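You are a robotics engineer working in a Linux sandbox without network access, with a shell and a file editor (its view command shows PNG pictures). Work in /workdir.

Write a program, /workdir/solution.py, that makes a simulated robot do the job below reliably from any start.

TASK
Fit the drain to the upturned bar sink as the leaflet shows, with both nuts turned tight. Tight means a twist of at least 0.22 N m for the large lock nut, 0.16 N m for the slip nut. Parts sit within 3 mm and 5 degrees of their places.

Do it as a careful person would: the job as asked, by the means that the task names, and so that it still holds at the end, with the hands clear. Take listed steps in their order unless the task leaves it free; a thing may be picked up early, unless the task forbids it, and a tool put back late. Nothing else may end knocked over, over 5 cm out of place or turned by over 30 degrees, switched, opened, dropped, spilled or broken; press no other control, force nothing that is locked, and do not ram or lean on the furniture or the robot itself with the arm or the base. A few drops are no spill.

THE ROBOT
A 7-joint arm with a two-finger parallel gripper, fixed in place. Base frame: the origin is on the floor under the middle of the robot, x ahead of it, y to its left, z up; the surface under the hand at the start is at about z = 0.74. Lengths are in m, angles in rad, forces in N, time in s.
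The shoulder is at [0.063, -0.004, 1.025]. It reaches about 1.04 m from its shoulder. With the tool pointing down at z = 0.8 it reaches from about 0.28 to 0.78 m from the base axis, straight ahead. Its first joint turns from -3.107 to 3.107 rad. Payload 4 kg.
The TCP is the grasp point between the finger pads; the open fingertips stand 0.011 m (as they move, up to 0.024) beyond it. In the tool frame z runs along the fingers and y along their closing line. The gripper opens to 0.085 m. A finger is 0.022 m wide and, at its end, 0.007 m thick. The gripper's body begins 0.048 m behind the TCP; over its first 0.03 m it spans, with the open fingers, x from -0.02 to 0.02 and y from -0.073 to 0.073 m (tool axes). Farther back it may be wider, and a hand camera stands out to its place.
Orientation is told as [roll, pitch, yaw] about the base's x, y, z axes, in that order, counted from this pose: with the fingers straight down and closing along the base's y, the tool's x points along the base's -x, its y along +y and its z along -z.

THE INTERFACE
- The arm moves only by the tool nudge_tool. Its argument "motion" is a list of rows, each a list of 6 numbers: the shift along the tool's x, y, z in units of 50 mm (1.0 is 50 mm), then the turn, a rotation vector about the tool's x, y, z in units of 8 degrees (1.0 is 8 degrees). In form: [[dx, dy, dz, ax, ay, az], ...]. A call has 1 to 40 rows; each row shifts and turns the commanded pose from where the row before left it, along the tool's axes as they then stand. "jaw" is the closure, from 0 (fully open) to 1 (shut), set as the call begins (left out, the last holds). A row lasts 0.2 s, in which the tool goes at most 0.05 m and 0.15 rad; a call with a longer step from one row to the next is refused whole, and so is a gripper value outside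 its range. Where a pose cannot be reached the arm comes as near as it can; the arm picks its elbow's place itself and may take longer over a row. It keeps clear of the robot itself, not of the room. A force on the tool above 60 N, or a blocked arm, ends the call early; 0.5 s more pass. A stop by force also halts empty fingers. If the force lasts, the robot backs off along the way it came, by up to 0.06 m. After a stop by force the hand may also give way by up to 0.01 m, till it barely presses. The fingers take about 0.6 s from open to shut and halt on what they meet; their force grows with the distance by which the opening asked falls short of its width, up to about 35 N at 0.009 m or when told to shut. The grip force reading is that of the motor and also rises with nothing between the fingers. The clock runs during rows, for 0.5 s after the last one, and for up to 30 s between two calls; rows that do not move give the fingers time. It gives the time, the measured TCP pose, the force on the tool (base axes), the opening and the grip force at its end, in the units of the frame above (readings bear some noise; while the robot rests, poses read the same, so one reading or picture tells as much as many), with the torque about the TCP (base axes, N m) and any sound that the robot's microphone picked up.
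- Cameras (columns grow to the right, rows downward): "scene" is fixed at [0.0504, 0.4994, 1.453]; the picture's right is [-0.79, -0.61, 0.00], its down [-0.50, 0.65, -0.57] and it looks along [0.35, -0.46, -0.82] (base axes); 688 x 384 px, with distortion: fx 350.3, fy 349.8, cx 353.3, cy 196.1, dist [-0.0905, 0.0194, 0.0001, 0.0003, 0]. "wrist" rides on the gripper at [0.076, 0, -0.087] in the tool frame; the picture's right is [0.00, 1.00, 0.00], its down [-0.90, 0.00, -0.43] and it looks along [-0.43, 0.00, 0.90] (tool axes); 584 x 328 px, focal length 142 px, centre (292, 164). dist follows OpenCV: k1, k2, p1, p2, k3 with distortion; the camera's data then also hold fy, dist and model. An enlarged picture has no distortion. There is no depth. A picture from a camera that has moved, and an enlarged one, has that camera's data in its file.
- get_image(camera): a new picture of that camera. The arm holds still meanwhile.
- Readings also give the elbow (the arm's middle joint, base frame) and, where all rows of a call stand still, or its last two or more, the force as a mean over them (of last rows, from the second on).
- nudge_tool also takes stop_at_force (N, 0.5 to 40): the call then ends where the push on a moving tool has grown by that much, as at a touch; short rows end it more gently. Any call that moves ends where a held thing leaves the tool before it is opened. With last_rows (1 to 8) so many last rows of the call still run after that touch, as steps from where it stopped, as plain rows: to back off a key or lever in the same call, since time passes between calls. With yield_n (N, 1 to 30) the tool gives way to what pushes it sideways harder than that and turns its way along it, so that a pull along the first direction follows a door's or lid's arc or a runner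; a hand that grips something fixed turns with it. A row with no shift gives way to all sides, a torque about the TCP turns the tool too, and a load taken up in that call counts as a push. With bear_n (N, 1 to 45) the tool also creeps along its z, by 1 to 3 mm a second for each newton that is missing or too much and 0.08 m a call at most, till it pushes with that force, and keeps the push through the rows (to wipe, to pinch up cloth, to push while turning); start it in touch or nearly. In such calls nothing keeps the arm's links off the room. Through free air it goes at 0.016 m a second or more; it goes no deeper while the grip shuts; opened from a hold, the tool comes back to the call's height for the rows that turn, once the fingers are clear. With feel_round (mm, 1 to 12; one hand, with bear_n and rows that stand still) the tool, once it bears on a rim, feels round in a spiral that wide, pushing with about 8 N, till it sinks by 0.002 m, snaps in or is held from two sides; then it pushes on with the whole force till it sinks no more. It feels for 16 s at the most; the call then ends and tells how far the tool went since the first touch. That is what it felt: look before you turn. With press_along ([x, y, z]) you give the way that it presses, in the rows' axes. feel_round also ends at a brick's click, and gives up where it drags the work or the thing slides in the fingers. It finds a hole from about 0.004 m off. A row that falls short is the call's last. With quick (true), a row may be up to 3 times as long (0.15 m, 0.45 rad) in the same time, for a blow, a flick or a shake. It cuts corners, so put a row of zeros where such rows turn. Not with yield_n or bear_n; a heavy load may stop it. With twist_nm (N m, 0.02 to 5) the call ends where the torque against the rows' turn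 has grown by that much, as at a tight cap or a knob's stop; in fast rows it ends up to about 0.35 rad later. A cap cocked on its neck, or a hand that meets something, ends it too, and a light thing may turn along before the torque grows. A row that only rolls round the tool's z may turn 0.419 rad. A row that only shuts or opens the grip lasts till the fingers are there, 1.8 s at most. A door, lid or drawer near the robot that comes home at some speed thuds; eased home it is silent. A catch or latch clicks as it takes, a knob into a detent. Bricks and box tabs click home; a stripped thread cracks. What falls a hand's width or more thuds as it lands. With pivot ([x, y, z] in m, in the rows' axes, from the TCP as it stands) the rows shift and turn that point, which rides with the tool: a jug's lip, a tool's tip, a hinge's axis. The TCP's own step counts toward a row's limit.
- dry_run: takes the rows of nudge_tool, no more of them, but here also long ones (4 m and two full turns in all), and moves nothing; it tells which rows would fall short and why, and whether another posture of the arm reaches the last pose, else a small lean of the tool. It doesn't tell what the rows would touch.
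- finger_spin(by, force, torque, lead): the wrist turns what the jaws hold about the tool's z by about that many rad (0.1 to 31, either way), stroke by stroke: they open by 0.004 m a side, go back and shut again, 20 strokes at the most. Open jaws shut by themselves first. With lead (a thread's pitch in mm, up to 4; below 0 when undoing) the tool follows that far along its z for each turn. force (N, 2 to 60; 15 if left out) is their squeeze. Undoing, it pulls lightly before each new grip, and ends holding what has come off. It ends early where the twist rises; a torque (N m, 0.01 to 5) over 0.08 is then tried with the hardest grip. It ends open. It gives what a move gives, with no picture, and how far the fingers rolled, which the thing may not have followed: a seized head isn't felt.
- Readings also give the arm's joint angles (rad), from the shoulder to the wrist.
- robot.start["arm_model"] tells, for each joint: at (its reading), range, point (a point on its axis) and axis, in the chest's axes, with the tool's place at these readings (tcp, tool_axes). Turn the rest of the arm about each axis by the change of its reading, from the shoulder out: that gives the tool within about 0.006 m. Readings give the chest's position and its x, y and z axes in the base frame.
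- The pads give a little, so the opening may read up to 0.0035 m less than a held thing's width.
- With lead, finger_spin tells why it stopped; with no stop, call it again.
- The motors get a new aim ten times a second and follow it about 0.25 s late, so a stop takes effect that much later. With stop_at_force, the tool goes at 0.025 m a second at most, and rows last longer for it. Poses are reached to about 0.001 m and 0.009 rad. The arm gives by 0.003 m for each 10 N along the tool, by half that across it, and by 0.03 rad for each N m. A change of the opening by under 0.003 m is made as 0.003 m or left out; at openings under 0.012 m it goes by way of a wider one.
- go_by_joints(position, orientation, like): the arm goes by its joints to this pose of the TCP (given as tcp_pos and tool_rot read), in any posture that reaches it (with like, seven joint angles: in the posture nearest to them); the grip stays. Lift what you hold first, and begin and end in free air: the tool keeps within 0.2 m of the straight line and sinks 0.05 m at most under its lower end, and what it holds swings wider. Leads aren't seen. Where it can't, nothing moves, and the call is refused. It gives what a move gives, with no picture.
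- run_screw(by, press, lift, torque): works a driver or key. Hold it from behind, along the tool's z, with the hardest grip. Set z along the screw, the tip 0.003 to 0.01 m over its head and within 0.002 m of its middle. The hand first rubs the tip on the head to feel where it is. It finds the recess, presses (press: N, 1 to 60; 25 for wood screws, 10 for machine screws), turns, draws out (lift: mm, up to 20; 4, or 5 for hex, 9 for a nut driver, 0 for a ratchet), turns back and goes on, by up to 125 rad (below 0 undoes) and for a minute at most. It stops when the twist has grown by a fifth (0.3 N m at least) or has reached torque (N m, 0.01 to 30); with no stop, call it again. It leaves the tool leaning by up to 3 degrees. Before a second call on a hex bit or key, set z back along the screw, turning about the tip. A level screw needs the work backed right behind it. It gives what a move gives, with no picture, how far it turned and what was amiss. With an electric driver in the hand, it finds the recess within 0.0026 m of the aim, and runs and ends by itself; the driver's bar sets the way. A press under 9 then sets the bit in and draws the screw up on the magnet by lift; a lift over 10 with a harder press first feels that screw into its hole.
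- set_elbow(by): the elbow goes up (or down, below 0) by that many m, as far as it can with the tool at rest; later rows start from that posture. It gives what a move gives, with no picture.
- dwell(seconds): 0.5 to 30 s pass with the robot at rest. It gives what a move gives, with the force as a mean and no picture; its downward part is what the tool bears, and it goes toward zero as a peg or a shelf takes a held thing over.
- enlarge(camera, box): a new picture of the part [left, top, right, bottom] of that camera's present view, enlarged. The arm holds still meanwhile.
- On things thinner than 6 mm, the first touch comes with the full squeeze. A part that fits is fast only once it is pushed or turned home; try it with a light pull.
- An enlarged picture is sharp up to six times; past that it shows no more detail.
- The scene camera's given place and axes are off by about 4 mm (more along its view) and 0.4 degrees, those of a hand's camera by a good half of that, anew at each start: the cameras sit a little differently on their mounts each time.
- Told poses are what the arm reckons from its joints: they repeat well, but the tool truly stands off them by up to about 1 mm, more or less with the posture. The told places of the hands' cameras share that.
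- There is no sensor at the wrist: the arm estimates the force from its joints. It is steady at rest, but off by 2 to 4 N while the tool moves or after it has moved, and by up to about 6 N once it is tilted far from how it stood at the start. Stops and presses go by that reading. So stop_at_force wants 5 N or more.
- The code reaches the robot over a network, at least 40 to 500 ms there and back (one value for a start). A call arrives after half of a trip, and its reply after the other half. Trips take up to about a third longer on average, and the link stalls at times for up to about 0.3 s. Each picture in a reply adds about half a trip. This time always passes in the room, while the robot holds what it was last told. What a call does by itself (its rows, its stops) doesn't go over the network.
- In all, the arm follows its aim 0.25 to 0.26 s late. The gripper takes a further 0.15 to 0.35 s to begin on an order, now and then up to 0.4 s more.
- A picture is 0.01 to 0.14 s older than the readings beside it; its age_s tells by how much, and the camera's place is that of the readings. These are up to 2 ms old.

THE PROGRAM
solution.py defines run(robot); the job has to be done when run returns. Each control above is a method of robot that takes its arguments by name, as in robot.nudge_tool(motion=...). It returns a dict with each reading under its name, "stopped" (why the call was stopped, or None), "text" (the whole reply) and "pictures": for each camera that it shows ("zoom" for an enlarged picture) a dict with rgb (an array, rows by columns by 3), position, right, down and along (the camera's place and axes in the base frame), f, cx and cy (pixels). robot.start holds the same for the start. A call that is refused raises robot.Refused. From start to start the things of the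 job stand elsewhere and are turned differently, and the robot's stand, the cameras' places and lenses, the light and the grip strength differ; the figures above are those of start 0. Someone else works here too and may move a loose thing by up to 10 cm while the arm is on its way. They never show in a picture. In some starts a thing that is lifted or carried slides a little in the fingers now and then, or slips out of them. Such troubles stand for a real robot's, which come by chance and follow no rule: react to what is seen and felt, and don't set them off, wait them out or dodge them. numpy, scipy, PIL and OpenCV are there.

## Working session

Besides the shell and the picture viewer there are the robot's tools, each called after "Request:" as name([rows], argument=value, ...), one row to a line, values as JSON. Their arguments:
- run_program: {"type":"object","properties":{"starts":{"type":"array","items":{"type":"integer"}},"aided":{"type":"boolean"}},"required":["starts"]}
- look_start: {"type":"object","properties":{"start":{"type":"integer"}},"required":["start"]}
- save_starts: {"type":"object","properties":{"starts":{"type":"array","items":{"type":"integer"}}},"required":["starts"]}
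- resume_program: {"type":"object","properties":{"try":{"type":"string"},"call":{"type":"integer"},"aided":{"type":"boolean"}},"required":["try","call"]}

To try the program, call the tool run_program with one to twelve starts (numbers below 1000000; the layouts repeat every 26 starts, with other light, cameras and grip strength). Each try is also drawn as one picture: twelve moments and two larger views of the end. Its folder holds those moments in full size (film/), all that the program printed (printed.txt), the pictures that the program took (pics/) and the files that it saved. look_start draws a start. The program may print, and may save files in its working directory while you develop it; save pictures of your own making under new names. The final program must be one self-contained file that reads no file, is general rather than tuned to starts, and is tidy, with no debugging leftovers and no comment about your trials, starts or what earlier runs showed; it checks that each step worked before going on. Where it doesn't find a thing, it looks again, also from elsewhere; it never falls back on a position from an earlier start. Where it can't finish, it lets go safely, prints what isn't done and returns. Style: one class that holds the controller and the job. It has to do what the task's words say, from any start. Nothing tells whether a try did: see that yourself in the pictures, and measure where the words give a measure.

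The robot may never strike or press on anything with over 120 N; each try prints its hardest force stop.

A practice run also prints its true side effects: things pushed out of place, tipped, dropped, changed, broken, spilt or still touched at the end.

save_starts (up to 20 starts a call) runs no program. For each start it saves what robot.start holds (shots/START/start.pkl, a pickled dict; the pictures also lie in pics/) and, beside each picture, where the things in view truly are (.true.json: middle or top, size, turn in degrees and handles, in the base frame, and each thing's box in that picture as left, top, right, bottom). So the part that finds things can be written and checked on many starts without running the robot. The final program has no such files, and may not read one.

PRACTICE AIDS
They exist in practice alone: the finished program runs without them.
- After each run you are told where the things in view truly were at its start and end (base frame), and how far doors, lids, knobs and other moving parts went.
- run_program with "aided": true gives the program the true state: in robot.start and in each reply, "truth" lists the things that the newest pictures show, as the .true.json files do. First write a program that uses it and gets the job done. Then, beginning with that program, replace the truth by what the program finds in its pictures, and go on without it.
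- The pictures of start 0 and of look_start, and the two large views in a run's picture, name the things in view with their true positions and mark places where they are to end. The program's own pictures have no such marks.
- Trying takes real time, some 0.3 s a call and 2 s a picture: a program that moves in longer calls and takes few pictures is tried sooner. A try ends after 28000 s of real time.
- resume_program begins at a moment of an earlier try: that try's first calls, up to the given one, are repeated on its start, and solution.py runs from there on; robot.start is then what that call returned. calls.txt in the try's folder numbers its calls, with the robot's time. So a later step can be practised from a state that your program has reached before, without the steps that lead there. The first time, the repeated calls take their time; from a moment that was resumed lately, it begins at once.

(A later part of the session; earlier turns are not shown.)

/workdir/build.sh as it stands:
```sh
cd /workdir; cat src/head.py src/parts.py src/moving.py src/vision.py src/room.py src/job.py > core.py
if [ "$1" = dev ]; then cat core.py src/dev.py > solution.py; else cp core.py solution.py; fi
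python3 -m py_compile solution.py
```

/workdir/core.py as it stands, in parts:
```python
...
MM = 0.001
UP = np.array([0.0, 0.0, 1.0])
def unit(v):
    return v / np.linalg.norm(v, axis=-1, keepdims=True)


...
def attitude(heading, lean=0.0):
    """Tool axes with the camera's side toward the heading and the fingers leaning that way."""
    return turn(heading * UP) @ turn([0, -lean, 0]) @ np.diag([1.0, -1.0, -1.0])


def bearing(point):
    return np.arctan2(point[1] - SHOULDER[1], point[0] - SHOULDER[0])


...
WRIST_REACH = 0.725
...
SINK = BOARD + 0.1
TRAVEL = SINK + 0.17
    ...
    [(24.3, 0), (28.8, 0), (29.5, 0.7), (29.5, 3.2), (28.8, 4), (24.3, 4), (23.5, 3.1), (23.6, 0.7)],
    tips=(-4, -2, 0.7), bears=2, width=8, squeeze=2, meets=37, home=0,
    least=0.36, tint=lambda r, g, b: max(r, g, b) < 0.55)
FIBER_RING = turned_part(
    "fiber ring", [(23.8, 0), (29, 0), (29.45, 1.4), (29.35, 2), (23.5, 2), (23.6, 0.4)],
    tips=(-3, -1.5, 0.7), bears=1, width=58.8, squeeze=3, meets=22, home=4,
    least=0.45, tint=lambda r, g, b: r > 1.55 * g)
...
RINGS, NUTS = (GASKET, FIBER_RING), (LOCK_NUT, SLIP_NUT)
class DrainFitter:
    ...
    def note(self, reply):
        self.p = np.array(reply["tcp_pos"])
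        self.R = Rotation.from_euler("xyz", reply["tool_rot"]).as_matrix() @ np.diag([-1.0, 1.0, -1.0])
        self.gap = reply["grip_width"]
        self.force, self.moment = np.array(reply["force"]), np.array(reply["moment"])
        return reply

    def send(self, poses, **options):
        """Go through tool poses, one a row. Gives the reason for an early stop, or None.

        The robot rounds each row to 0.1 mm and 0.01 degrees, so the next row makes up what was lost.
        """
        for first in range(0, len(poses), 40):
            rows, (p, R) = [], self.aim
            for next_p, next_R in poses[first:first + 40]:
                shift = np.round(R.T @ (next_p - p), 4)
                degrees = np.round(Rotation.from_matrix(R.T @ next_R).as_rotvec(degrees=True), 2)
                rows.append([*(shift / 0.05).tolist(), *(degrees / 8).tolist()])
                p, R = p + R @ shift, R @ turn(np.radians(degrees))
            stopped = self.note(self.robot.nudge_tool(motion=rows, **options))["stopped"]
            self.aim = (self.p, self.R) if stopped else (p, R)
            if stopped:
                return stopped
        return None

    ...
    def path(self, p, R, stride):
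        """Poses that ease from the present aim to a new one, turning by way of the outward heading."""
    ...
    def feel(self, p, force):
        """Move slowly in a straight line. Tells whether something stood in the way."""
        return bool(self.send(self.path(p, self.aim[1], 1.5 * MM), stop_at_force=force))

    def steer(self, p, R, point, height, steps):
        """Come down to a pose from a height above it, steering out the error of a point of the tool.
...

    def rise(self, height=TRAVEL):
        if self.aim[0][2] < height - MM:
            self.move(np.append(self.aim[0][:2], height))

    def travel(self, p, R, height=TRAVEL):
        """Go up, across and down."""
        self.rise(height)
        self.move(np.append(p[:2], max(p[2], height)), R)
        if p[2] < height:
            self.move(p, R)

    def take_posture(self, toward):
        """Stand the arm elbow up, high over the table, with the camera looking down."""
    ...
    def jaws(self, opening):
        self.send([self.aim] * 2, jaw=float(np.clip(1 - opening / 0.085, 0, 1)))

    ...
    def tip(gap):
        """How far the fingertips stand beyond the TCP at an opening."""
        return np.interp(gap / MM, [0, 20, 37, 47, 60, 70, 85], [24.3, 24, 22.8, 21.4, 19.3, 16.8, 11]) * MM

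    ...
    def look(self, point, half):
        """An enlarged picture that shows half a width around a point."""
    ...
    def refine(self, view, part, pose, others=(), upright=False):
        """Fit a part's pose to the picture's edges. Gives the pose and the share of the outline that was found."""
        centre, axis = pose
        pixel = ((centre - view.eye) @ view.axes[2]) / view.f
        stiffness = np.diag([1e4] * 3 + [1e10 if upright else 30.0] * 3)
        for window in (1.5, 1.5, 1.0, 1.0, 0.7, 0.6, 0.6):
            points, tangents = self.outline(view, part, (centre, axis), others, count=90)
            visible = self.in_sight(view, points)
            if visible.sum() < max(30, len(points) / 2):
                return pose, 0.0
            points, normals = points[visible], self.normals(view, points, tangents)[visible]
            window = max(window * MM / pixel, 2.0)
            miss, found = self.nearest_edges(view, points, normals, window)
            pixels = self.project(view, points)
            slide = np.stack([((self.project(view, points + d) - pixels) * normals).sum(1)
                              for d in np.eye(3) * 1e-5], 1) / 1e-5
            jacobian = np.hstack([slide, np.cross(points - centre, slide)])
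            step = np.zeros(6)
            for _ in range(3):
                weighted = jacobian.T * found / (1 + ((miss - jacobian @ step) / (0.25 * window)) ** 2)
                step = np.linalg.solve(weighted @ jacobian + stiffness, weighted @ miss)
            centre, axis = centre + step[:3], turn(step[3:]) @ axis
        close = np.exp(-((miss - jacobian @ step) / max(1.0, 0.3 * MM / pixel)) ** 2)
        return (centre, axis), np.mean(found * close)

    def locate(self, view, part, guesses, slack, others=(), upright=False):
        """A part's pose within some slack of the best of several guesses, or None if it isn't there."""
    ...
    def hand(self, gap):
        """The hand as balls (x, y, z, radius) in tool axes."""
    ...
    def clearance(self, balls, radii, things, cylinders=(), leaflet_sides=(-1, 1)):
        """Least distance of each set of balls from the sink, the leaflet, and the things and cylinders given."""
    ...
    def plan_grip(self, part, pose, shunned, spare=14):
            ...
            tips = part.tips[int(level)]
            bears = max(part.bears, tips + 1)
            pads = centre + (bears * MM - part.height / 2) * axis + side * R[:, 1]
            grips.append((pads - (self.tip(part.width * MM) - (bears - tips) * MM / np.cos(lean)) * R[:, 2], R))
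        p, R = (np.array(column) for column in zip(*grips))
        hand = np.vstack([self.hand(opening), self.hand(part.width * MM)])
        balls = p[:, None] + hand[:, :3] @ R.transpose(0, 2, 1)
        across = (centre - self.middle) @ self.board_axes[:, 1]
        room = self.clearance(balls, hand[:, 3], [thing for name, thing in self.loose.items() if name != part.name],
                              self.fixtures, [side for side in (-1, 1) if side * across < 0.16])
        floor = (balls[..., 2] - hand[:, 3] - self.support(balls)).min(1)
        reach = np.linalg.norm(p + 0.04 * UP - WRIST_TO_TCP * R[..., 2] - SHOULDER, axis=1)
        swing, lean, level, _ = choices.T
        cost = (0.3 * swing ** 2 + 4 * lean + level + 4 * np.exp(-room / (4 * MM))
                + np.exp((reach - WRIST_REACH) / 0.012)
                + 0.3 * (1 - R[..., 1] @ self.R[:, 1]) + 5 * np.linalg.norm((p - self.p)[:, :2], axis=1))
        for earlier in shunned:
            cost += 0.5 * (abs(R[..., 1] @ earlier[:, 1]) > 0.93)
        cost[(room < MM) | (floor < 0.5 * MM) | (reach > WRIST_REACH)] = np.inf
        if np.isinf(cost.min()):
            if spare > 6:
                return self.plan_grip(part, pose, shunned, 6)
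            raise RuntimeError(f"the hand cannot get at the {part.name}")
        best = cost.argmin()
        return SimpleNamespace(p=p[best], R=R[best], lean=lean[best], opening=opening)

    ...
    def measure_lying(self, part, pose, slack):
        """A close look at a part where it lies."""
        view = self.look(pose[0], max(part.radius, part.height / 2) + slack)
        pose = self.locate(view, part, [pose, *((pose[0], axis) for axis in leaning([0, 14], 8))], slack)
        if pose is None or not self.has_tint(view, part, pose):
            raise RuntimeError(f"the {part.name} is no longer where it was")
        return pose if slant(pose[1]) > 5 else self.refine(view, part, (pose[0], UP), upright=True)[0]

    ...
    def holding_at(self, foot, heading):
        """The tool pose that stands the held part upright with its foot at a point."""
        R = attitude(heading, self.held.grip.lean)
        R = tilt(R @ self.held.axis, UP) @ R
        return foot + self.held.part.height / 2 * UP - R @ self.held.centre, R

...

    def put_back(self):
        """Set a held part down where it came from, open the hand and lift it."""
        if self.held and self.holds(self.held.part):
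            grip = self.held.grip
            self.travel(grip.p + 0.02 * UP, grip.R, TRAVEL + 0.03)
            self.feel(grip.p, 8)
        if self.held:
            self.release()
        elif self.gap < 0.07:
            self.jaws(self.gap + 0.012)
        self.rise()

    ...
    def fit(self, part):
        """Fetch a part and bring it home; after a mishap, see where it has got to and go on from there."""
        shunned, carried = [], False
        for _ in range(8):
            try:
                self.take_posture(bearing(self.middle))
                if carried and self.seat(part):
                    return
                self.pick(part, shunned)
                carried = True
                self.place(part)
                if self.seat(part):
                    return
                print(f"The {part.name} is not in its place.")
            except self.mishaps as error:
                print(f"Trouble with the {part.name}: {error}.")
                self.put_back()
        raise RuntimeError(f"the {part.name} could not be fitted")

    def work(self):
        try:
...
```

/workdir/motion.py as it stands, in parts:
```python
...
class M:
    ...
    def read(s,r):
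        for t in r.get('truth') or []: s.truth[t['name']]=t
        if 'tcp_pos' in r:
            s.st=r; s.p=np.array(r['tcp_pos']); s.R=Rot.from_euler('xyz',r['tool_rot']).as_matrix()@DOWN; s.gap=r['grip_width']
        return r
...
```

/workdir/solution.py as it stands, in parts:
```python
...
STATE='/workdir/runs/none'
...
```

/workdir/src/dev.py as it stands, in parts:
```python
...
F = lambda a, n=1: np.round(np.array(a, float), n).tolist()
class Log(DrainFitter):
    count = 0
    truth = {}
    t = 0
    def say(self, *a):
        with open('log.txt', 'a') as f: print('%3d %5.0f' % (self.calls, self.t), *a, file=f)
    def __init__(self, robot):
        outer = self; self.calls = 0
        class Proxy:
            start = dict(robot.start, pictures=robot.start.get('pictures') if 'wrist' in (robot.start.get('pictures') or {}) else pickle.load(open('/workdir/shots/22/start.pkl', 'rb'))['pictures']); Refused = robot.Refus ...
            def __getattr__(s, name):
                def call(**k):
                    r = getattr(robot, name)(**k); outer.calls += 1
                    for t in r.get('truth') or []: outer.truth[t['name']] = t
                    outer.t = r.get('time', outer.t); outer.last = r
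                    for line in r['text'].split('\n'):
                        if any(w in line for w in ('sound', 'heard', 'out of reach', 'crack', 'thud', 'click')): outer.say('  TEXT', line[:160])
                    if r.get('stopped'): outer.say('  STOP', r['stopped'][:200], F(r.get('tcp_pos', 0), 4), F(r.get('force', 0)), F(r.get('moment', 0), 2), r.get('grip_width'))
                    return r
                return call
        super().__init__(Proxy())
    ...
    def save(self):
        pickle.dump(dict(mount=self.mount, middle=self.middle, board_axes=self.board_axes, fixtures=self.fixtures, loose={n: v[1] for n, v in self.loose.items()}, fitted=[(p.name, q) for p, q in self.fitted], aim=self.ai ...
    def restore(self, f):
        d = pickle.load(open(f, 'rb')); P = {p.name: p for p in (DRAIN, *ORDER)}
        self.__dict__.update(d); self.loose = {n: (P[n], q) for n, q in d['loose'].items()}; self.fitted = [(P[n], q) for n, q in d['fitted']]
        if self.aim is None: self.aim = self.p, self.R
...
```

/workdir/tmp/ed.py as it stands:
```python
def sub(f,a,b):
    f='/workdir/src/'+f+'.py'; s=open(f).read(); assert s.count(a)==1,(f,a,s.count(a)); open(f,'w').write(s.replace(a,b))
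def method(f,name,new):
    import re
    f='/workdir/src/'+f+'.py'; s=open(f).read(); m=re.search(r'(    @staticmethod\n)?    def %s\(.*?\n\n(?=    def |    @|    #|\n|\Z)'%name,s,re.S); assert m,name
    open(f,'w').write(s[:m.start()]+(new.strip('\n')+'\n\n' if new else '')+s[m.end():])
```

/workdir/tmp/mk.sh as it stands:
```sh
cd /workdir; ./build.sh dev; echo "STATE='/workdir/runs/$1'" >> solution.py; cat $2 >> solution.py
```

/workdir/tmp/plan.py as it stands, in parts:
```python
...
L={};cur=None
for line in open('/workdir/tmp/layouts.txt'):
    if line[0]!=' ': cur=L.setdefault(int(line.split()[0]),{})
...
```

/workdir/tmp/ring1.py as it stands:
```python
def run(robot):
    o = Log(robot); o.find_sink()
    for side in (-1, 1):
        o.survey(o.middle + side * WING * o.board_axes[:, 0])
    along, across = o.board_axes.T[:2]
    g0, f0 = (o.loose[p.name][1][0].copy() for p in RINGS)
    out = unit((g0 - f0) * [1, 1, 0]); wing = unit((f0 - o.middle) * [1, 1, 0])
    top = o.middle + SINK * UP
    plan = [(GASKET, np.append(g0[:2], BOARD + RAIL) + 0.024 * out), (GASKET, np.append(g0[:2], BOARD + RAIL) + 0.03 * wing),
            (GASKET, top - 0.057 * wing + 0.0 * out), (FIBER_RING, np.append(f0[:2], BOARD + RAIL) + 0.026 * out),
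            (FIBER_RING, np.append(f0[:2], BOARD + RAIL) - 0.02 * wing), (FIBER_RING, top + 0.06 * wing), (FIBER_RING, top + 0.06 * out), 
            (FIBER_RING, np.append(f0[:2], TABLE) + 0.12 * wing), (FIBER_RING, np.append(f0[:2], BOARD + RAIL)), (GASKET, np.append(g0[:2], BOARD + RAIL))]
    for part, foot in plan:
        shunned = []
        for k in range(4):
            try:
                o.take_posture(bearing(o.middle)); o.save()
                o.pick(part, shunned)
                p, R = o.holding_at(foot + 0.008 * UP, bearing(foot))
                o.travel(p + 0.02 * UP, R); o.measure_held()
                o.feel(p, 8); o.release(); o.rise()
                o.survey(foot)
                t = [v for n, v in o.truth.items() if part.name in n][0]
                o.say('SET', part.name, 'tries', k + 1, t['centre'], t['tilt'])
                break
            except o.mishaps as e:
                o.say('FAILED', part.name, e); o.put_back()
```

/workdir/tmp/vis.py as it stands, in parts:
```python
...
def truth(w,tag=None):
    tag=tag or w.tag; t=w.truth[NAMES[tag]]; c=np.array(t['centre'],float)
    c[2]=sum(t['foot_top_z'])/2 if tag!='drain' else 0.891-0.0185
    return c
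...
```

```bash
cd /workdir && cat > tmp/e10.py <<'EOF'
import sys; sys.path.insert(0, '/workdir/tmp')
from ed import *
sub('moving', '''            stopped = self.note(self.robot.nudge_tool(motion=rows, **options))["stopped"]
''', '''            reply = self.note(self.robot.nudge_tool(motion=rows, **options))
            stopped = reply["stopped"] or ("out of reach" if "out of reach" in reply["text"] else None)
''')
method('moving', 'move', '''
    def move(self, p, R=None, within=5 * MM):
        """Move through free air and come to rest."""
        poses = self.path(p, self.aim[1] if R is None else R, 0.015 if self.held else 0.028)
        stopped = self.send(poses + poses[-1:])
        if stopped not in (None, "out of reach") or np.linalg.norm(self.p - poses[-1][0]) > within:
            raise RuntimeError(stopped or "the arm is held back")
''')
method('moving', 'rise', '''
    def rise(self, height=TRAVEL):
        """Go straight up. Once above everything, the arm may fall a little short."""
        if self.aim[0][2] < height - MM:
            self.move(np.append(self.aim[0][:2], height), within=max(0.01, 0.6 * (height - TRAVEL)))
''')
sub('parts', 'tips=(-4, -2, 0.7), bears=2', 'tips=(-4, -2, -0.5), bears=2')
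sub('parts', 'tips=(-3, -1.5, 0.7), bears=1', 'tips=(-3, -1), bears=1')
sub('room', '''        room = self.clearance(balls, hand[:, 3], [thing for name, thing in self.loose.items() if name != part.name],
                              self.fixtures, [side for side in (-1, 1) if side * across < 0.16])
''', '''        things = [thing for thing in [*self.loose.values(), *self.fitted] if thing[0] is not part]
        room = self.clearance(balls, hand[:, 3], things, self.fixtures,
                              [side for side in (-1, 1) if side * across < 0.16])
''')
sub('room', '''        cost[(room < MM) | (floor < 0.5 * MM) | (reach > WRIST_REACH)] = np.inf
''', '''        least = -2 * MM if part in RINGS else 0.7 * MM  # to get a thin ring, the tips may bear on what it lies on
        cost[(room < least) | (floor < least) | (reach > WRIST_REACH)] = np.inf
''')
sub('room', '''+ level + 4 * np.exp(-room / (4 * MM))
''', '''+ level + 4 * np.exp(-room / (4 * MM)) + 2 * (floor < 0)
''')
sub('job', '''            try:
                self.take_posture(bearing(self.middle))
                if carried''', '''            try:
                self.put_back()
                self.take_posture(bearing(self.middle))
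                if carried''')
sub('job', '''                print(f"Trouble with the {part.name}: {error}.")
                self.put_back()
''', '''                print(f"Trouble with the {part.name}: {error}.")
''')
sub('job', '''        self.put_back()


def run''', '''        for _ in range(3):
            try:
                return self.put_back()
            except self.mishaps as error:
                print(f"Trouble in clearing the hand: {error}.")


def run''')
EOF
python3 tmp/e10.py && ./build.sh && cat tmp/plan.py && python3 tmp/plan.py 2>&1 | tail -40
```

```text
from off import *
import re
L={};cur=None
for line in open('/workdir/tmp/layouts.txt'):
    if line[0]!=' ': cur=L.setdefault(int(line.split()[0]),{})
    else:
        m=re.match(r'\s+(.*?) \[(.*?)\] \[.*?\] (\S+)',line); cur[m[1]]=np.array(eval(m[2])),float(m[3])
for n,t in L.items():
    g,f=t['rubber gasket'][0],t['fiber ring'][0]; ang=np.radians(t['fiber ring'][1]); axes=turn(ang*UP)
    mid=(f+0.215*axes[:,0])*[1,1,0]
    if 'upturned bar sink' in t: assert np.linalg.norm((mid-t['upturned bar sink'][0])[:2])<.003,(n,mid)
    o=DrainFitter.__new__(DrainFitter); o.middle,o.board_axes=mid,axes; o.fixtures=[]; o.fitted=[]
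    for out in np.vstack([axes.T[:2],-axes.T[:2]]): o.fixtures.append((mid+0.132*out+(BOARD+5*MM)*UP,np.cross(UP,out),7*MM,0.052))
    o.loose={p.name:(p,(np.append(t[TN[p.name]][0][:2],BOARD+p.height/2+(RAIL if p in ORDER[:2] else 0)),UP)) for p in ORDER}
    o.note_fixtures(GASKET,g); o.note_fixtures(FIBER_RING,f); out=[]
    for p in ORDER:
        pose=o.loose[p.name][1]
        if n==14 and p is SLIP_NUT: pose=(np.array([.631,-.6,.757]),turn([np.radians(22),0,0])@UP)
        o.R=attitude(bearing(pose[0]),CAMERA_PLUMB); o.p=pose[0]-.05*unit(pose[0]*[1,1,0])
        try:
            gr=o.plan_grip(p,pose,[]); tips=(gr.p+gr.R[:,2]*o.tip(p.width*MM)-pose[0])@pose[1]+p.height/2
            out.append('%4.1f/%2d/%4.1f%s'%(wrap(heading_of(gr.R)-bearing(pose[0])),np.degrees(gr.lean)+.5,tips*1e3,'*' if gr.opening<(p.width+10)*MM else ' '))
        except RuntimeError: out.append('   NONE      ')
        del o.loose[p.name]
    print('%2d'%n,' '.join(out))
 0  0.3/10/-4.0  -1.2/ 0/-3.0  -0.5/ 0/ 2.0   0.3/ 0/ 3.5   0.0/ 0/40.0   0.0/ 0/ 3.5 
 1  0.1/ 0/-4.0  -1.5/ 0/-3.0  -0.7/ 0/ 2.0   0.0/ 0/ 3.5   0.1/25/40.0   0.0/10/ 3.5 
 2  0.2/ 5/-4.0  -1.4/ 0/-3.0   0.1/ 0/ 2.0   0.7/ 0/ 3.5   0.0/ 0/40.0   0.9/ 0/ 3.5 
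 3  0.0/ 0/-4.0   1.5/ 0/-3.0   0.2/ 0/ 2.0  -0.2/ 0/ 3.5  -0.3/ 5/40.0   0.0/10/ 3.5 
 4  0.2/ 0/-4.0  -1.4/ 0/-3.0  -0.2/ 0/ 2.0  -0.1/ 0/ 3.5   0.0/25/40.0  -0.2/ 5/ 3.5 
 5  0.2/ 5/-4.0  -1.4/ 0/-3.0   0.0/ 0/ 2.0   0.1/ 0/ 3.5   0.4/ 0/40.0   0.0/ 5/ 3.5 
 6  0.0/ 0/-4.0   1.5/ 0/-3.0   0.2/ 0/ 2.0   0.0/ 0/ 3.5   0.0/15/40.0  -0.7/ 0/ 3.5 
 7  0.0/ 0/-4.0   1.5/ 0/-3.0   0.2/ 0/ 2.0  -0.5/ 0/ 3.5   0.0/10/40.0  -0.3/ 0/ 3.5 
 8  0.0/ 0/-4.0   1.5/ 0/-3.0  -0.7/ 5/ 2.0   0.0/ 0/ 3.5   0.0/25/40.0   0.0/ 5/ 3.5 
 9 -0.1/10/-4.0   1.4/ 0/-3.0   0.3/15/ 4.0  -0.6/ 0/ 3.5   0.0/15/40.0   0.4/ 0/ 3.5 
10  0.0/ 0/-4.0  -1.5/ 0/-3.0   0.5/ 0/ 2.0   0.5/ 0/ 3.5   0.0/ 0/40.0   0.0/10/ 3.5 
11 -0.1/10/-4.0   1.4/ 0/-3.0   0.2/ 0/ 2.0  -0.6/10/ 3.5  -0.2/ 5/40.0   0.0/ 0/ 3.5 
12  0.1/ 0/-4.0  -1.5/ 0/-3.0  -0.2/ 0/ 2.0   0.0/ 0/ 3.5   0.0/10/40.0   0.0/10/ 3.5 
13  0.1/ 0/-4.0  -1.5/ 0/-3.0   0.4/ 0/ 2.0   0.2/ 0/ 3.5   0.1/20/40.0   0.0/ 5/ 3.5 
14  0.2/ 0/-4.0  -1.4/ 0/-3.0  -0.7/ 0/ 2.0  -0.6/ 5/ 3.5  -0.3/15/40.0  -0.0/40/ 5.5 
15  0.0/ 0/-4.0   1.5/ 0/-3.0   0.2/ 0/ 2.0  -0.9/ 0/ 3.5   0.0/20/40.0   0.0/ 5/ 3.5 
16  0.4/10/-4.0  -1.1/ 0/-3.0   0.0/ 0/ 2.0   0.0/ 0/ 3.5   0.3/ 0/40.0   0.2/ 0/ 3.5 
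17 -0.1/ 0/-4.0   1.4/ 0/-3.0   0.2/ 0/ 2.0  -0.1/ 0/ 3.5   0.0/20/40.0   0.0/ 0/ 3.5 
18  0.2/ 5/-4.0  -1.4/ 0/-3.0   0.0/ 0/ 2.0   0.0/ 0/ 3.5   0.1/ 0/40.0   0.0/ 0/ 3.5 
19 -0.3/10/-4.0   1.3/ 0/-3.0   0.6/ 0/ 2.0  -0.1/ 0/ 3.5   0.0/ 0/40.0   0.0/ 0/ 3.5 
20  0.0/ 0/-4.0   1.5/ 0/-3.0   0.8/ 0/ 2.0   0.0/ 0/ 3.5   0.0/20/40.0   0.2/ 5/ 3.5 
21 -0.1/10/-4.0   1.4/ 0/-3.0   0.5/ 0/ 2.0  -0.3/ 0/ 3.5   0.0/10/40.0   0.0/ 0/ 3.5 
22  0.0/ 0/-4.0   1.5/ 0/-3.0   0.2/ 0/ 2.0   0.0/ 0/ 3.5   0.0/15/40.0   0.0/ 5/ 3.5 
23  0.2/ 0/-4.0  -1.4/ 0/-3.0  -0.2/ 0/ 2.0  -0.3/ 0/ 3.5  -0.5/10/40.0   0.0/15/ 5.5 
24  0.0/ 0/-4.0   1.4/ 0/-3.0   0.0/ 0/ 2.0   0.0/ 0/ 3.5  -0.1/10/40.0   0.0/10/ 3.5 
25 -0.5/ 0/-4.0   1.1/ 0/-3.0   0.3/ 0/ 2.0  -0.9/ 0/ 3.5  -0.7/ 0/40.0   0.0/ 0/ 3.5 
```

```bash
cd /workdir && python3 - <<'EOF'
import sys; sys.path.insert(0, '/workdir/tmp')
from ed import *
sub('dev', '''    def put_back(self):
        import sys; self.say('PUT BACK', sys.exc_info()[1], {k[:5]: v.get('centre') for k, v in self.truth.items()}); super().put_back()
''', '')
sub('dev', '''class Log(DrainFitter):
''', '''_print = print; ME = []
def print(*a, **k):
    _print(*a, **k)
    if ME and 'file' not in k: ME[0].say('PUT', *a, {k[:5]: v.get('centre') for k, v in ME[0].truth.items()})
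class Log(DrainFitter):
''')
sub('dev', "outer = self; self.calls = 0", "outer = self; self.calls = 0; ME.append(self)")
s=open('/workdir/tmp/ring1.py').read()
s=s.replace("p, R = o.holding_at(foot + 0.008 * UP, bearing(foot))", "h = bearing(foot) + (1.5 if foot[2] > SINK - 0.01 and abs(unit(foot - top) @ wing) > 0.7 else 0)\n                p, R = o.holding_at(foot + 0.008 * UP, h)")
s=s.replace("o.take_posture(bearing(o.middle)); o.save()", "o.put_back(); o.take_posture(bearing(o.middle)); o.save()").replace("; o.put_back()\n", "\n")
s=s.replace("top - 0.057 * wing + 0.0 * out", "top - 0.06 * wing")
open('/workdir/tmp/ring1.py','w').write(s); print(s)
EOF
sh tmp/mk.sh none tmp/ring1.py && echo built
```

```text
def run(robot):
    o = Log(robot); o.find_sink()
    for side in (-1, 1):
        o.survey(o.middle + side * WING * o.board_axes[:, 0])
    along, across = o.board_axes.T[:2]
    g0, f0 = (o.loose[p.name][1][0].copy() for p in RINGS)
    out = unit((g0 - f0) * [1, 1, 0]); wing = unit((f0 - o.middle) * [1, 1, 0])
    top = o.middle + SINK * UP
    plan = [(GASKET, np.append(g0[:2], BOARD + RAIL) + 0.024 * out), (GASKET, np.append(g0[:2], BOARD + RAIL) + 0.03 * wing),
            (GASKET, top - 0.06 * wing), (FIBER_RING, np.append(f0[:2], BOARD + RAIL) + 0.026 * out),
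            (FIBER_RING, np.append(f0[:2], BOARD + RAIL) - 0.02 * wing), (FIBER_RING, top + 0.06 * wing), (FIBER_RING, top + 0.06 * out), 
            (FIBER_RING, np.append(f0[:2], TABLE) + 0.12 * wing), (FIBER_RING, np.append(f0[:2], BOARD + RAIL)), (GASKET, np.append(g0[:2], BOARD + RAIL))]
    for part, foot in plan:
        shunned = []
        for k in range(4):
            try:
                o.put_back(); o.take_posture(bearing(o.middle)); o.save()
                o.pick(part, shunned)
                h = bearing(foot) + (1.5 if foot[2] > SINK - 0.01 and abs(unit(foot - top) @ wing) > 0.7 else 0)
                p, R = o.holding_at(foot + 0.008 * UP, h)
                o.travel(p + 0.02 * UP, R); o.measure_held()
                o.feel(p, 8); o.release(); o.rise()
                o.survey(foot)
                t = [v for n, v in o.truth.items() if part.name in n][0]
                o.say('SET', part.name, 'tries', k + 1, t['centre'], t['tilt'])
                break
            except o.mishaps as e:
                o.say('FAILED', part.name, e)

built
```

Request:
run_program(starts=[83,85,90,94], aided=true)

```text
start 83: the program ran to its end; ended at 1199 s after 587 calls; force stops 0; side effects: none; picture: runs/037_start83/film.png
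truly, at the start (base frame, m): rubber gasket middle [0.735, -0.115, 0.764], turned 90.0 degrees; fiber ring middle [0.645, -0.115, 0.763], turned 90.0 degrees; collared washer middle [0.577, 0.358, 0.761], turned -99.0 degrees; flanged tailpiece middle [0.568, 0.272, 0.791], turned 44.0 degrees; large lock nut middle [0.555, -0.115, 0.76], turned 90.0 degrees; slip nut middle [0.672, 0.386, 0.761], turned -85.0 degrees; leaflet middle [0.379, 0.112, 0.873], turned 92.0 degrees; upturned bar sink middle [0.645, 0.1, 0.822], turned 90.0 degrees; sink drain board middle [0.645, 0.1, 0.752], turned 90.0 degrees
truly, at the end (base frame, m): rubber gasket middle [0.734, -0.114, 0.764], turned -157.0 degrees; fiber ring middle [0.631, 0.02, 0.855], turned 16.0 degrees; collared washer middle [0.577, 0.358, 0.761], turned -98.0 degrees; flanged tailpiece middle [0.568, 0.272, 0.791], turned 44.0 degrees; large lock nut middle [0.555, -0.115, 0.76], turned 90.0 degrees; slip nut middle [0.672, 0.386, 0.761], turned -85.0 degrees; upturned bar sink middle [0.645, 0.1, 0.822], turned 90.0 degrees; sink drain board middle [0.645, 0.1, 0.752], turned 90.0 degrees; leaflet middle [0.379, 0.112, 0.873], turned 92.0 degrees

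start 85: the program ran to its end; ended at 1084 s after 550 calls; force stops 0; side effects: none; picture: runs/037_start85/film.png
truly, at the start (base frame, m): rubber gasket middle [0.515, 0.015, 0.764], turned -90.0 degrees; fiber ring middle [0.605, 0.015, 0.763], turned -90.0 degrees; collared washer middle [0.505, -0.368, 0.761], turned -153.0 degrees; flanged tailpiece middle [0.66, -0.42, 0.791], turned -103.0 degrees; large lock nut middle [0.695, 0.015, 0.76], turned -90.0 degrees; slip nut middle [0.589, -0.389, 0.761], turned 158.0 degrees
truly, at the end (base frame, m): rubber gasket middle [0.515, 0.016, 0.764], turned 4.0 degrees; fiber ring middle [0.618, -0.135, 0.855], turned 169.0 degrees; collared washer middle [0.505, -0.368, 0.761], turned -153.0 degrees; flanged tailpiece middle [0.66, -0.42, 0.791], turned -103.0 degrees; large lock nut middle [0.695, 0.015, 0.76], turned -90.0 degrees; slip nut middle [0.589, -0.389, 0.761], turned 158.0 degrees; upturned bar sink middle [0.605, -0.2, 0.822], turned -90.0 degrees; sink drain board middle [0.605, -0.2, 0.752], turned -90.0 degrees

start 90: the program ran to its end; ended at 1257 s after 559 calls; force stops 0; side effects: none; picture: runs/037_start90/film.png
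truly, at the start (base frame, m): rubber gasket middle [0.515, -0.035, 0.764], turned -90.0 degrees; fiber ring middle [0.605, -0.035, 0.763], turned -90.0 degrees; collared washer middle [0.515, -0.465, 0.761], turned -90.0 degrees; flanged tailpiece middle [0.663, -0.443, 0.791], turned 44.0 degrees; large lock nut middle [0.695, -0.035, 0.76], turned -90.0 degrees; slip nut middle [0.595, -0.525, 0.761], turned 71.0 degrees
truly, at the end (base frame, m): rubber gasket middle [0.515, -0.036, 0.764], turned -10.0 degrees; fiber ring middle [0.616, -0.192, 0.855], turned 16.0 degrees; collared washer middle [0.515, -0.465, 0.761], turned -90.0 degrees; flanged tailpiece middle [0.663, -0.443, 0.791], turned 44.0 degrees; large lock nut middle [0.695, -0.035, 0.76], turned -90.0 degrees; slip nut middle [0.595, -0.525, 0.761], turned 71.0 degrees; upturned bar sink middle [0.605, -0.25, 0.822], turned -90.0 degrees; sink drain board middle [0.605, -0.25, 0.752], turned -90.0 degrees

start 94: the program ran to its end; ended at 1257 s after 570 calls; force stops 0; side effects: none; picture: runs/037_start94/film.png
truly, at the start (base frame, m): rubber gasket middle [0.368, -0.672, 0.764], turned 45.0 degrees; fiber ring middle [0.304, -0.608, 0.763], turned 45.0 degrees; collared washer middle [0.687, -0.282, 0.761], turned -180.0 degrees; flanged tailpiece middle [0.529, -0.274, 0.791], turned 138.0 degrees; large lock nut middle [0.235, -0.51, 0.76], turned 131.0 degrees; slip nut middle [0.592, -0.316, 0.761], turned 148.0 degrees; leaflet middle [0.272, -0.247, 0.873], turned 45.0 degrees; upturned bar sink middle [0.456, -0.456, 0.822], turned 45.0 degrees; sink drain board middle [0.456, -0.456, 0.752], turned 45.0 degrees
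truly, at the end (base frame, m): rubber gasket middle [0.36, -0.654, 0.764], turned 121.0 degrees; fiber ring middle [0.415, -0.497, 0.855], turned -62.0 degrees; collared washer middle [0.687, -0.282, 0.761], turned -180.0 degrees; flanged tailpiece middle [0.529, -0.274, 0.791], turned 138.0 degrees; large lock nut middle [0.235, -0.51, 0.76], turned 131.0 degrees; slip nut middle [0.592, -0.316, 0.761], turned 148.0 degrees; upturned bar sink middle [0.456, -0.456, 0.822], turned 45.0 degrees; sink drain board middle [0.456, -0.456, 0.752], turned 45.0 degrees; leaflet middle [0.272, -0.247, 0.873], turned 45.0 degrees
```

```bash
cd /workdir && for d in runs/037_*; do echo "#### $d"; grep -E 'SET|FAILED' $d/log.txt; done; awk '/SET fiber ring tries . \[0.6.., -0.1.., 0.855/{f=1} f' runs/037_start85/log.txt | cut -c1-170 | grep -v survey | head -70
```

```text
#### runs/037_start83
 52   115 SET rubber gasket tries 1 [0.759, -0.114, 0.763] 15
 67   155 FAILED rubber gasket something is in the way of the rubber gasket
 88   199 FAILED rubber gasket the rubber gasket is not seen in the fingers
125   284 SET rubber gasket tries 3 [0.734, -0.144, 0.762] 11
155   353 SET rubber gasket tries 1 [0.643, 0.159, 0.856] 0
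185   417 SET fiber ring tries 1 [0.67, -0.117, 0.762] 14
215   474 SET fiber ring tries 1 [0.644, -0.095, 0.763] 0
245   541 SET fiber ring tries 1 [0.642, 0.039, 0.855] 0
264   576 FAILED fiber ring the fiber ring is not seen in the fingers
290   626 FAILED fiber ring the fiber ring is not seen in the fingers
316   677 FAILED fiber ring the fiber ring is not seen in the fingers
342   727 FAILED fiber ring the fiber ring is not seen in the fingers
368   776 FAILED fiber ring the fiber ring is not seen in the fingers
394   826 FAILED fiber ring the fiber ring is not seen in the fingers
420   877 FAILED fiber ring the fiber ring is not seen in the fingers
446   929 FAILED fiber ring the fiber ring is not seen in the fingers
472   977 FAILED fiber ring the fiber ring is not seen in the fingers
498  1025 FAILED fiber ring the fiber ring is not seen in the fingers
524  1073 FAILED fiber ring the fiber ring is not seen in the fingers
550  1122 FAILED fiber ring the fiber ring is not seen in the fingers
587  1198 SET rubber gasket tries 1 [0.734, -0.114, 0.764] 0
#### runs/037_start85
 51   112 SET rubber gasket tries 1 [0.491, 0.016, 0.763] 14
 82   178 SET rubber gasket tries 1 [0.515, 0.046, 0.762] 11
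113   246 SET rubber gasket tries 1 [0.605, -0.261, 0.856] 0
144   310 SET fiber ring tries 1 [0.58, 0.016, 0.762] 14
174   370 SET fiber ring tries 1 [0.606, -0.005, 0.763] 0
204   434 SET fiber ring tries 1 [0.605, -0.141, 0.855] 0
224   467 FAILED fiber ring the fiber ring is not seen in the fingers
250   515 FAILED fiber ring the fiber ring is not seen in the fingers
276   564 FAILED fiber ring the fiber ring is not seen in the fingers
303   617 FAILED fiber ring the fiber ring is not seen in the fingers
329   667 FAILED fiber ring the fiber ring is not seen in the fingers
355   718 FAILED fiber ring the fiber ring is not seen in the fingers
382   770 FAILED fiber ring the fiber ring is not seen in the fingers
408   820 FAILED fiber ring the fiber ring is not seen in the fingers
432   869 FAILED fiber ring the fingers did not get the fiber ring
453   905 FAILED fiber ring the fiber ring is not seen in the fingers
480   956 FAILED fiber ring the fiber ring is not seen in the fingers
506  1007 FAILED fiber ring the fiber ring is not seen in the fingers
543  1084 SET rubber gasket tries 1 [0.515, 0.016, 0.764] 0
#### runs/037_start90
 51   122 SET rubber gasket tries 1 [0.49, -0.035, 0.763] 14
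 81   192 SET rubber gasket tries 1 [0.515, -0.005, 0.762] 11
111   265 SET rubber gasket tries 1 [0.605, -0.311, 0.856] 0
141   334 SET fiber ring tries 1 [0.578, -0.035, 0.761] 13
160   376 FAILED fiber ring the fiber ring is not seen in the fingers
197   454 SET fiber ring tries 2 [0.605, -0.055, 0.763] 180
227   522 SET fiber ring tries 1 [0.606, -0.19, 0.855] 180
246   558 FAILED fiber ring the fiber ring is not seen in the fingers
271   613 FAILED fiber ring the fiber ring slipped out of the fingers
293   656 FAILED fiber ring the fiber ring is not seen in the fingers
319   712 FAILED fiber ring the fiber ring is not seen in the fingers
345   766 FAILED fiber ring the fiber ring is not seen in the fingers
369   821 FAILED fiber ring the fingers did not get the fiber ring
390   864 FAILED fiber ring the fiber ring is not seen in the fingers
415   920 FAILED fiber ring the fiber ring slipped out of the fingers
436   963 FAILED fiber ring the fiber ring slipped out of the fingers
458  1006 FAILED fiber ring the fiber ring is not seen in the fingers
484  1062 FAILED fiber ring the fiber ring is not seen in the fingers
510  1116 FAILED fiber ring the fiber ring is not seen in the fingers
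559  1256 SET rubber gasket tries 1 [0.515, -0.036, 0.764] 0
#### runs/037_start94
 52   126 SET rubber gasket tries 1 [0.385, -0.688, 0.763] 15
 71   171 FAILED rubber gasket the rubber gasket is not seen in the fingers
108   260 SET rubber gasket tries 2 [0.348, -0.693, 0.762] 11
138   333 SET rubber gasket tries 1 [0.499, -0.412, 0.856] 0
168   401 SET fiber ring tries 1 [0.322, -0.627, 0.762] 14
198   463 SET fiber ring tries 1 [0.319, -0.594, 0.763] 0
228   534 SET fiber ring tries 1 [0.415, -0.498, 0.855] 0
247   572 FAILED fiber ring the fiber ring is not seen in the fingers
273   627 FAILED fiber ring the fiber ring is not seen in the fingers
299   680 FAILED fiber ring the fiber ring is not seen in the fingers
325   736 FAILED fiber ring the fiber ring is not seen in the fingers
351   791 FAILED fiber ring the fiber ring is not seen in the fingers
377   845 FAILED fiber ring the fiber ring is not seen in the fingers
403   900 FAILED fiber ring the fiber ring is not seen in the fingers
429   955 FAILED fiber ring the fiber ring is not seen in the fingers
455  1009 FAILED fiber ring the fiber ring is not seen in the fingers
481  1064 FAILED fiber ring the fiber ring is not seen in the fingers
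507  1118 FAILED fiber ring the fiber ring is not seen in the fingers
533  1172 FAILED fiber ring the fiber ring is not seen in the fingers
570  1257 SET rubber gasket tries 1 [0.36, -0.654, 0.764] 0
204   434 SET fiber ring tries 1 [0.605, -0.141, 0.855] 0
209   444   jaws 85 -> 85.2 Mz -0.20
211   446 grip fiber ring [603.8, -140.7, 878.5] open 73 swing -0.5 lean 0
212   451   jaws 73 -> 73.2 Mz 0.00
215   456   loc fiber ring OK  0.83 [604.9, -141.5, 854.7] d [1.0, -0.8, -8.3] slant 0.4
215   456 grip fiber ring [604.9, -141.6, 872.3] open 73 swing -0.5 lean 0
220   463   steer err [-0.21, 0.89, -0.43] F [1.4, 0.9, 0.8]
221   463   loc fiber ring OK  0.79 [604.7, -141.7, 854.7] d [-0.2, -0.1, -0.1] slant 0.0
222   466   STOP stopped in row 2: the held thing left the tool; the commanded pose is now the measured one [0.6052, -0.1419, 0.8753] [0.6, 0.5, -1.0] [0.03, 0.12, -0.01]
222   466   jaws 56 -> 56.1 Mz -0.01
224   467   loc fiber ring BAD 0.43 [609.1, -141.1, 862.6] d [3.7, 1.0, -12.0] slant 9.5
224   467 FAILED fiber ring the fiber ring is not seen in the fingers
228   478   feel False off [0.59, 0.19, 2.57] F [-0.4, -0.1, 4.6]
229   480   jaws 73 -> 72.9 Mz 0.01
235   491   jaws 85 -> 84.9 Mz 0.18
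237   493 grip fiber ring [607.6, -138.1, 878.5] open 73 swing -0.9 lean 0
238   498   jaws 73 -> 72.9 Mz 0.04
241   504   loc fiber ring OK  0.81 [608.3, -138.6, 854.6] d [0.7, -0.5, -8.4] slant 0.6
241   504 grip fiber ring [608.3, -138.7, 872.4] open 73 swing -0.9 lean 0
246   511   steer err [0.26, 0.03, 0.44] F [0.2, 0.3, 0.4]
247   511   loc fiber ring OK  0.78 [608.2, -138.8, 854.9] d [-0.1, -0.0, 0.1] slant 0.4
248   513   jaws 56 -> 56.7 Mz -0.18
250   515   loc fiber ring BAD 0.35 [613.4, -143.4, 867.8] d [4.9, -5.3, -7.4] slant 8.3
250   515 FAILED fiber ring the fiber ring is not seen in the fingers
254   526   feel False off [-0.04, 0.03, 2.54] F [-1.4, -0.4, 6.6]
255   528   jaws 73 -> 72.9 Mz -0.03
261   538   jaws 85 -> 84.9 Mz -0.01
263   540 grip fiber ring [607.9, -137.7, 878.5] open 73 swing 1.0 lean 0
264   546   jaws 73 -> 72.9 Mz 0.10
267   552   loc fiber ring OK  0.85 [608.9, -138.4, 854.7] d [1.1, -0.7, -8.3] slant 0.4
267   552 grip fiber ring [609.0, -138.4, 872.4] open 73 swing 0.9 lean 0
272   561   steer err [-0.7, 0.15, -0.08] F [1.0, 1.0, 0.2]
273   561   loc fiber ring OK  0.78 [608.8, -138.6, 854.6] d [-0.2, -0.2, -0.3] slant 0.4
274   563   jaws 56 -> 56.4 Mz -0.01
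276   564   loc fiber ring OK  0.83 [608.4, -138.2, 854.6] d [-0.9, -0.4, -20.5] slant 0.4
276   564 FAILED fiber ring the fiber ring is not seen in the fingers
280   576   feel False off [0.0, 0.55, 1.42] F [-2.2, 1.5, 4.0]
281   578   jaws 73 -> 73.2 Mz 0.08
288   591   jaws 85 -> 85.2 Mz 0.06
290   593 grip fiber ring [608.2, -137.0, 878.5] open 73 swing -1.3 lean 0
291   599   jaws 73 -> 73.2 Mz 0.00
294   606   loc fiber ring OK  0.81 [609.1, -138.0, 854.6] d [0.9, -1.0, -8.4] slant 0.5
294   606 grip fiber ring [609.1, -138.1, 872.4] open 73 swing -1.3 lean 0
299   614   steer err [-0.19, 0.9, 0.24] F [1.4, 1.1, -0.6]
300   614   loc fiber ring OK  0.80 [608.8, -138.1, 855.1] d [-0.2, -0.0, 0.2] slant 0.4
301   616   jaws 56 -> 56.7 Mz -0.05
303   617   loc fiber ring BAD 0.44 [608.6, -139.3, 861.6] d [-0.6, 0.1, -13.5] slant 10.1
303   617 FAILED fiber ring the fiber ring is not seen in the fingers
307   628   feel False off [-0.09, -0.4, 2.24] F [-0.8, 1.4, 4.1]
308   630   jaws 73 -> 72.3 Mz 0.01
314   641   jaws 85 -> 85.2 Mz 0.07
316   644 grip fiber ring [608.7, -137.0, 878.5] open 73 swing -0.6 lean 0
317   650   jaws 73 -> 73.2 Mz -0.08
320   655   loc fiber ring OK  0.80 [609.4, -138.1, 854.8] d [0.8, -1.1, -8.2] slant 0.3
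320   655 grip fiber ring [609.5, -138.1, 872.3] open 73 swing -0.6 lean 0
325   663   steer err [-0.96, 0.42, 0.25] F [0.8, 0.3, -0.3]
326   663   loc fiber ring OK  0.79 [609.4, -137.9, 854.6] d [-0.1, 0.2, -0.2] slant 0.2
327   666   STOP stopped in row 2: the held thing left the tool; the commanded pose is now the measured one [0.6092, -0.1384, 0.8752] [0.3, -0.7, 0.4] [0.25, 0.17, 0.07] 
327   666   jaws 56 -> 56.4 Mz 0.07
329   667   loc fiber ring OK  0.79 [611.2, -137.0, 854.8] d [0.8, 1.5, -19.0] slant 0.3
329   667 FAILED fiber ring the fiber ring is not seen in the fingers
333   679   feel False off [0.84, -0.28, 2.35] F [-1.1, -2.2, 5.0]
334   680   jaws 73 -> 72.3 Mz 0.03
340   691   jaws 85 -> 85.2 Mz -0.04
342   693 grip fiber ring [610.7, -135.8, 878.5] open 73 swing 0.9 lean 0
343   699   jaws 73 -> 73.2 Mz 0.09
346   705   loc fiber ring OK  0.85 [611.6, -136.1, 854.8] d [1.0, -0.3, -8.2] slant 0.3
346   705 grip fiber ring [611.7, -136.1, 872.4] open 73 swing 0.8 lean 0
351   714   steer err [-0.16, -0.33, -0.19] F [1.0, -0.6, 1.2]
352   714   loc fiber ring OK  0.79 [611.6, -136.5, 854.5] d [-0.1, -0.4, -0.4] slant 0.5
```

```bash
cd /workdir && ls runs/037_start85/s_2* | head -4; sed -n '203,209p' runs/037_start85/calls.txt; cat > tmp/flat1.py <<'EOF'

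def run(robot):
    o = Log(robot); o.restore(STATE); o.aim = o.p, o.R
    part = FIBER_RING; pose = o.loose[part.name][1]
    o.take_posture(bearing(o.middle))
    h = bearing(pose[0]) - 1.4
    R = attitude(h)
    o.jaws(0.066); o.travel(pose[0] + 0.05 * UP, R)
    for mode, tips, sq in [('edge', 0.5, 1.0), ('edge', 0.0, 1.0), ('edge', -0.6, 1.0), ('edge', 0.0, 2.0), ('edge', -1.5, 1.5), ('edge', -3, 2), ('wall', 0.4, 1.5), ('wall', 0, 1.5), ('wall', -1, 1.5), ('wall', -1, 4), ('wall', -2.5, 2.5), ('wall', 0, 4)]:
        width = 58.8 if mode == 'edge' else 5.7
        o.jaws((width + (7 if mode == 'edge' else 12)) * MM)
        o.move(pose[0] + 0.05 * UP, R)
        pose = o.measure_lying(part, pose, 0.012)
        p = np.append(pose[0][:2], SINK + tips * MM + o.tip(width * MM)) + (0 if mode == 'edge' else 26.5 * MM) * R[:, 1] * np.sign(R[:, 1] @ (pose[0] - o.middle) + 1e-3)
        o.steer(p, R, np.zeros(3), 0.012, 3)
        z0 = o.p[2]
        o.jaws((width - sq) * MM); g1, z1, f1 = o.gap, o.p[2], o.force[2]
        o.send(o.path(p + 0.02 * UP, R, 0.004) + [(p + 0.02 * UP, R)] * 2)
        o.look(pose[0], 0.04)
        t = o.truth['fiber ring']
        print(mode, tips, sq, 'z', F([z0 * 1e3, z1 * 1e3]), 'F', f1, 'gap', g1, o.gap, 'ring', t['centre'], t['tilt'])
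        o.feel(p + 0.001 * UP, 8)
        o.jaws((width + 10) * MM); o.move(o.aim[0] + 0.02 * UP)
        pose = np.array(o.truth['fiber ring']['centre']) * [1, 1, 0] + (SINK + MM) * UP, UP
EOF
sh tmp/mk.sh 037_start85/s_208.pkl tmp/flat1.py && echo built
```

```text
runs/037_start85/s_208.pkl
runs/037_start85/s_234.pkl
runs/037_start85/s_260.pkl
runs/037_start85/s_287.pkl
203 433.9 s nudge_tool
204 434.1 s enlarge
205 438.4 s nudge_tool
206 440.5 s nudge_tool
207 441.4 s go_by_joints
208 442.4 s nudge_tool
209 443.5 s nudge_tool
built
```

Request:
resume_program(try="runs/037_start85", call=208, aided=true)

```text
start 85: the program ran to its end; ended at 673 s after 161 calls; force stops 0; side effects: none; picture: runs/038_start85/film.png
truly, at the start (base frame, m): rubber gasket middle [0.515, 0.015, 0.764], turned -90.0 degrees; fiber ring middle [0.605, 0.015, 0.763], turned -90.0 degrees; collared washer middle [0.505, -0.368, 0.761], turned -153.0 degrees; flanged tailpiece middle [0.66, -0.42, 0.791], turned -103.0 degrees; large lock nut middle [0.695, 0.015, 0.76], turned -90.0 degrees; slip nut middle [0.589, -0.389, 0.761], turned 158.0 degrees
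truly, at the end (base frame, m): rubber gasket middle [0.605, -0.261, 0.856], turned -26.0 degrees; fiber ring middle [0.623, -0.142, 0.855], turned 171.0 degrees; collared washer middle [0.505, -0.368, 0.761], turned -153.0 degrees; flanged tailpiece middle [0.66, -0.42, 0.791], turned -103.0 degrees; large lock nut middle [0.695, 0.015, 0.76], turned -90.0 degrees; slip nut middle [0.589, -0.389, 0.761], turned 158.0 degrees; upturned bar sink middle [0.605, -0.2, 0.822], turned -90.0 degrees; sink drain board middle [0.605, -0.2, 0.752], turned -90.0 degrees; leaflet middle [0.88, -0.2, 0.873], turned -90.0 degrees
edge 0.5 1.0 z [874.1, 874.4] F 3.2 gap 0.0579 0.0579 ring [0.606, -0.14, 0.855] 0
edge 0.0 1.0 z [873.5, 874.1] F 1.1 gap 0.0579 0.0579 ring [0.605, -0.14, 0.855] 0
edge -0.6 1.0 z [872.9, 873.8] F 2.8 gap 0.0585 0.0579 ring [0.605, -0.14, 0.855] 0
edge 0.0 2.0 z [873.1, 874.7] F 2.3 gap 0.0576 0.0573 ring [0.607, -0.141, 0.855] 0
edge -1.5 1.5 z [871.9, 874.4] F 1.3 gap 0.0576 0.0573 ring [0.608, -0.141, 0.855] 0
edge -3 2 z [871.4, 877.0] F 5.8 gap 0.048 0.0567 ring [0.609, -0.141, 0.855] 0
wall 0.4 1.5 z [879.0, 879.5] F 2.4 gap 0.0 0.0039 ring [0.615, -0.142, 0.855] 0
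wall 0 1.5 z [878.2, 879.6] F 4.3 gap 0.0 0.0039 ring [0.616, -0.142, 0.855] 0
wall -1 1.5 z [878.3, 879.7] F 5.1 gap 0.0 0.0039 ring [0.618, -0.141, 0.855] 0
wall -1 4 z [878.3, 879.5] F 3.8 gap 0.0 0.0021 ring [0.621, -0.141, 0.855] 0
wall -2.5 2.5 z [878.0, 879.4] F 5.2 gap 0.0 0.0039 ring [0.622, -0.142, 0.855] 0
wall 0 4 z [878.2, 879.5] F 1.2 gap 0.0 0.0021 ring [0.623, -0.142, 0.855] 0
```

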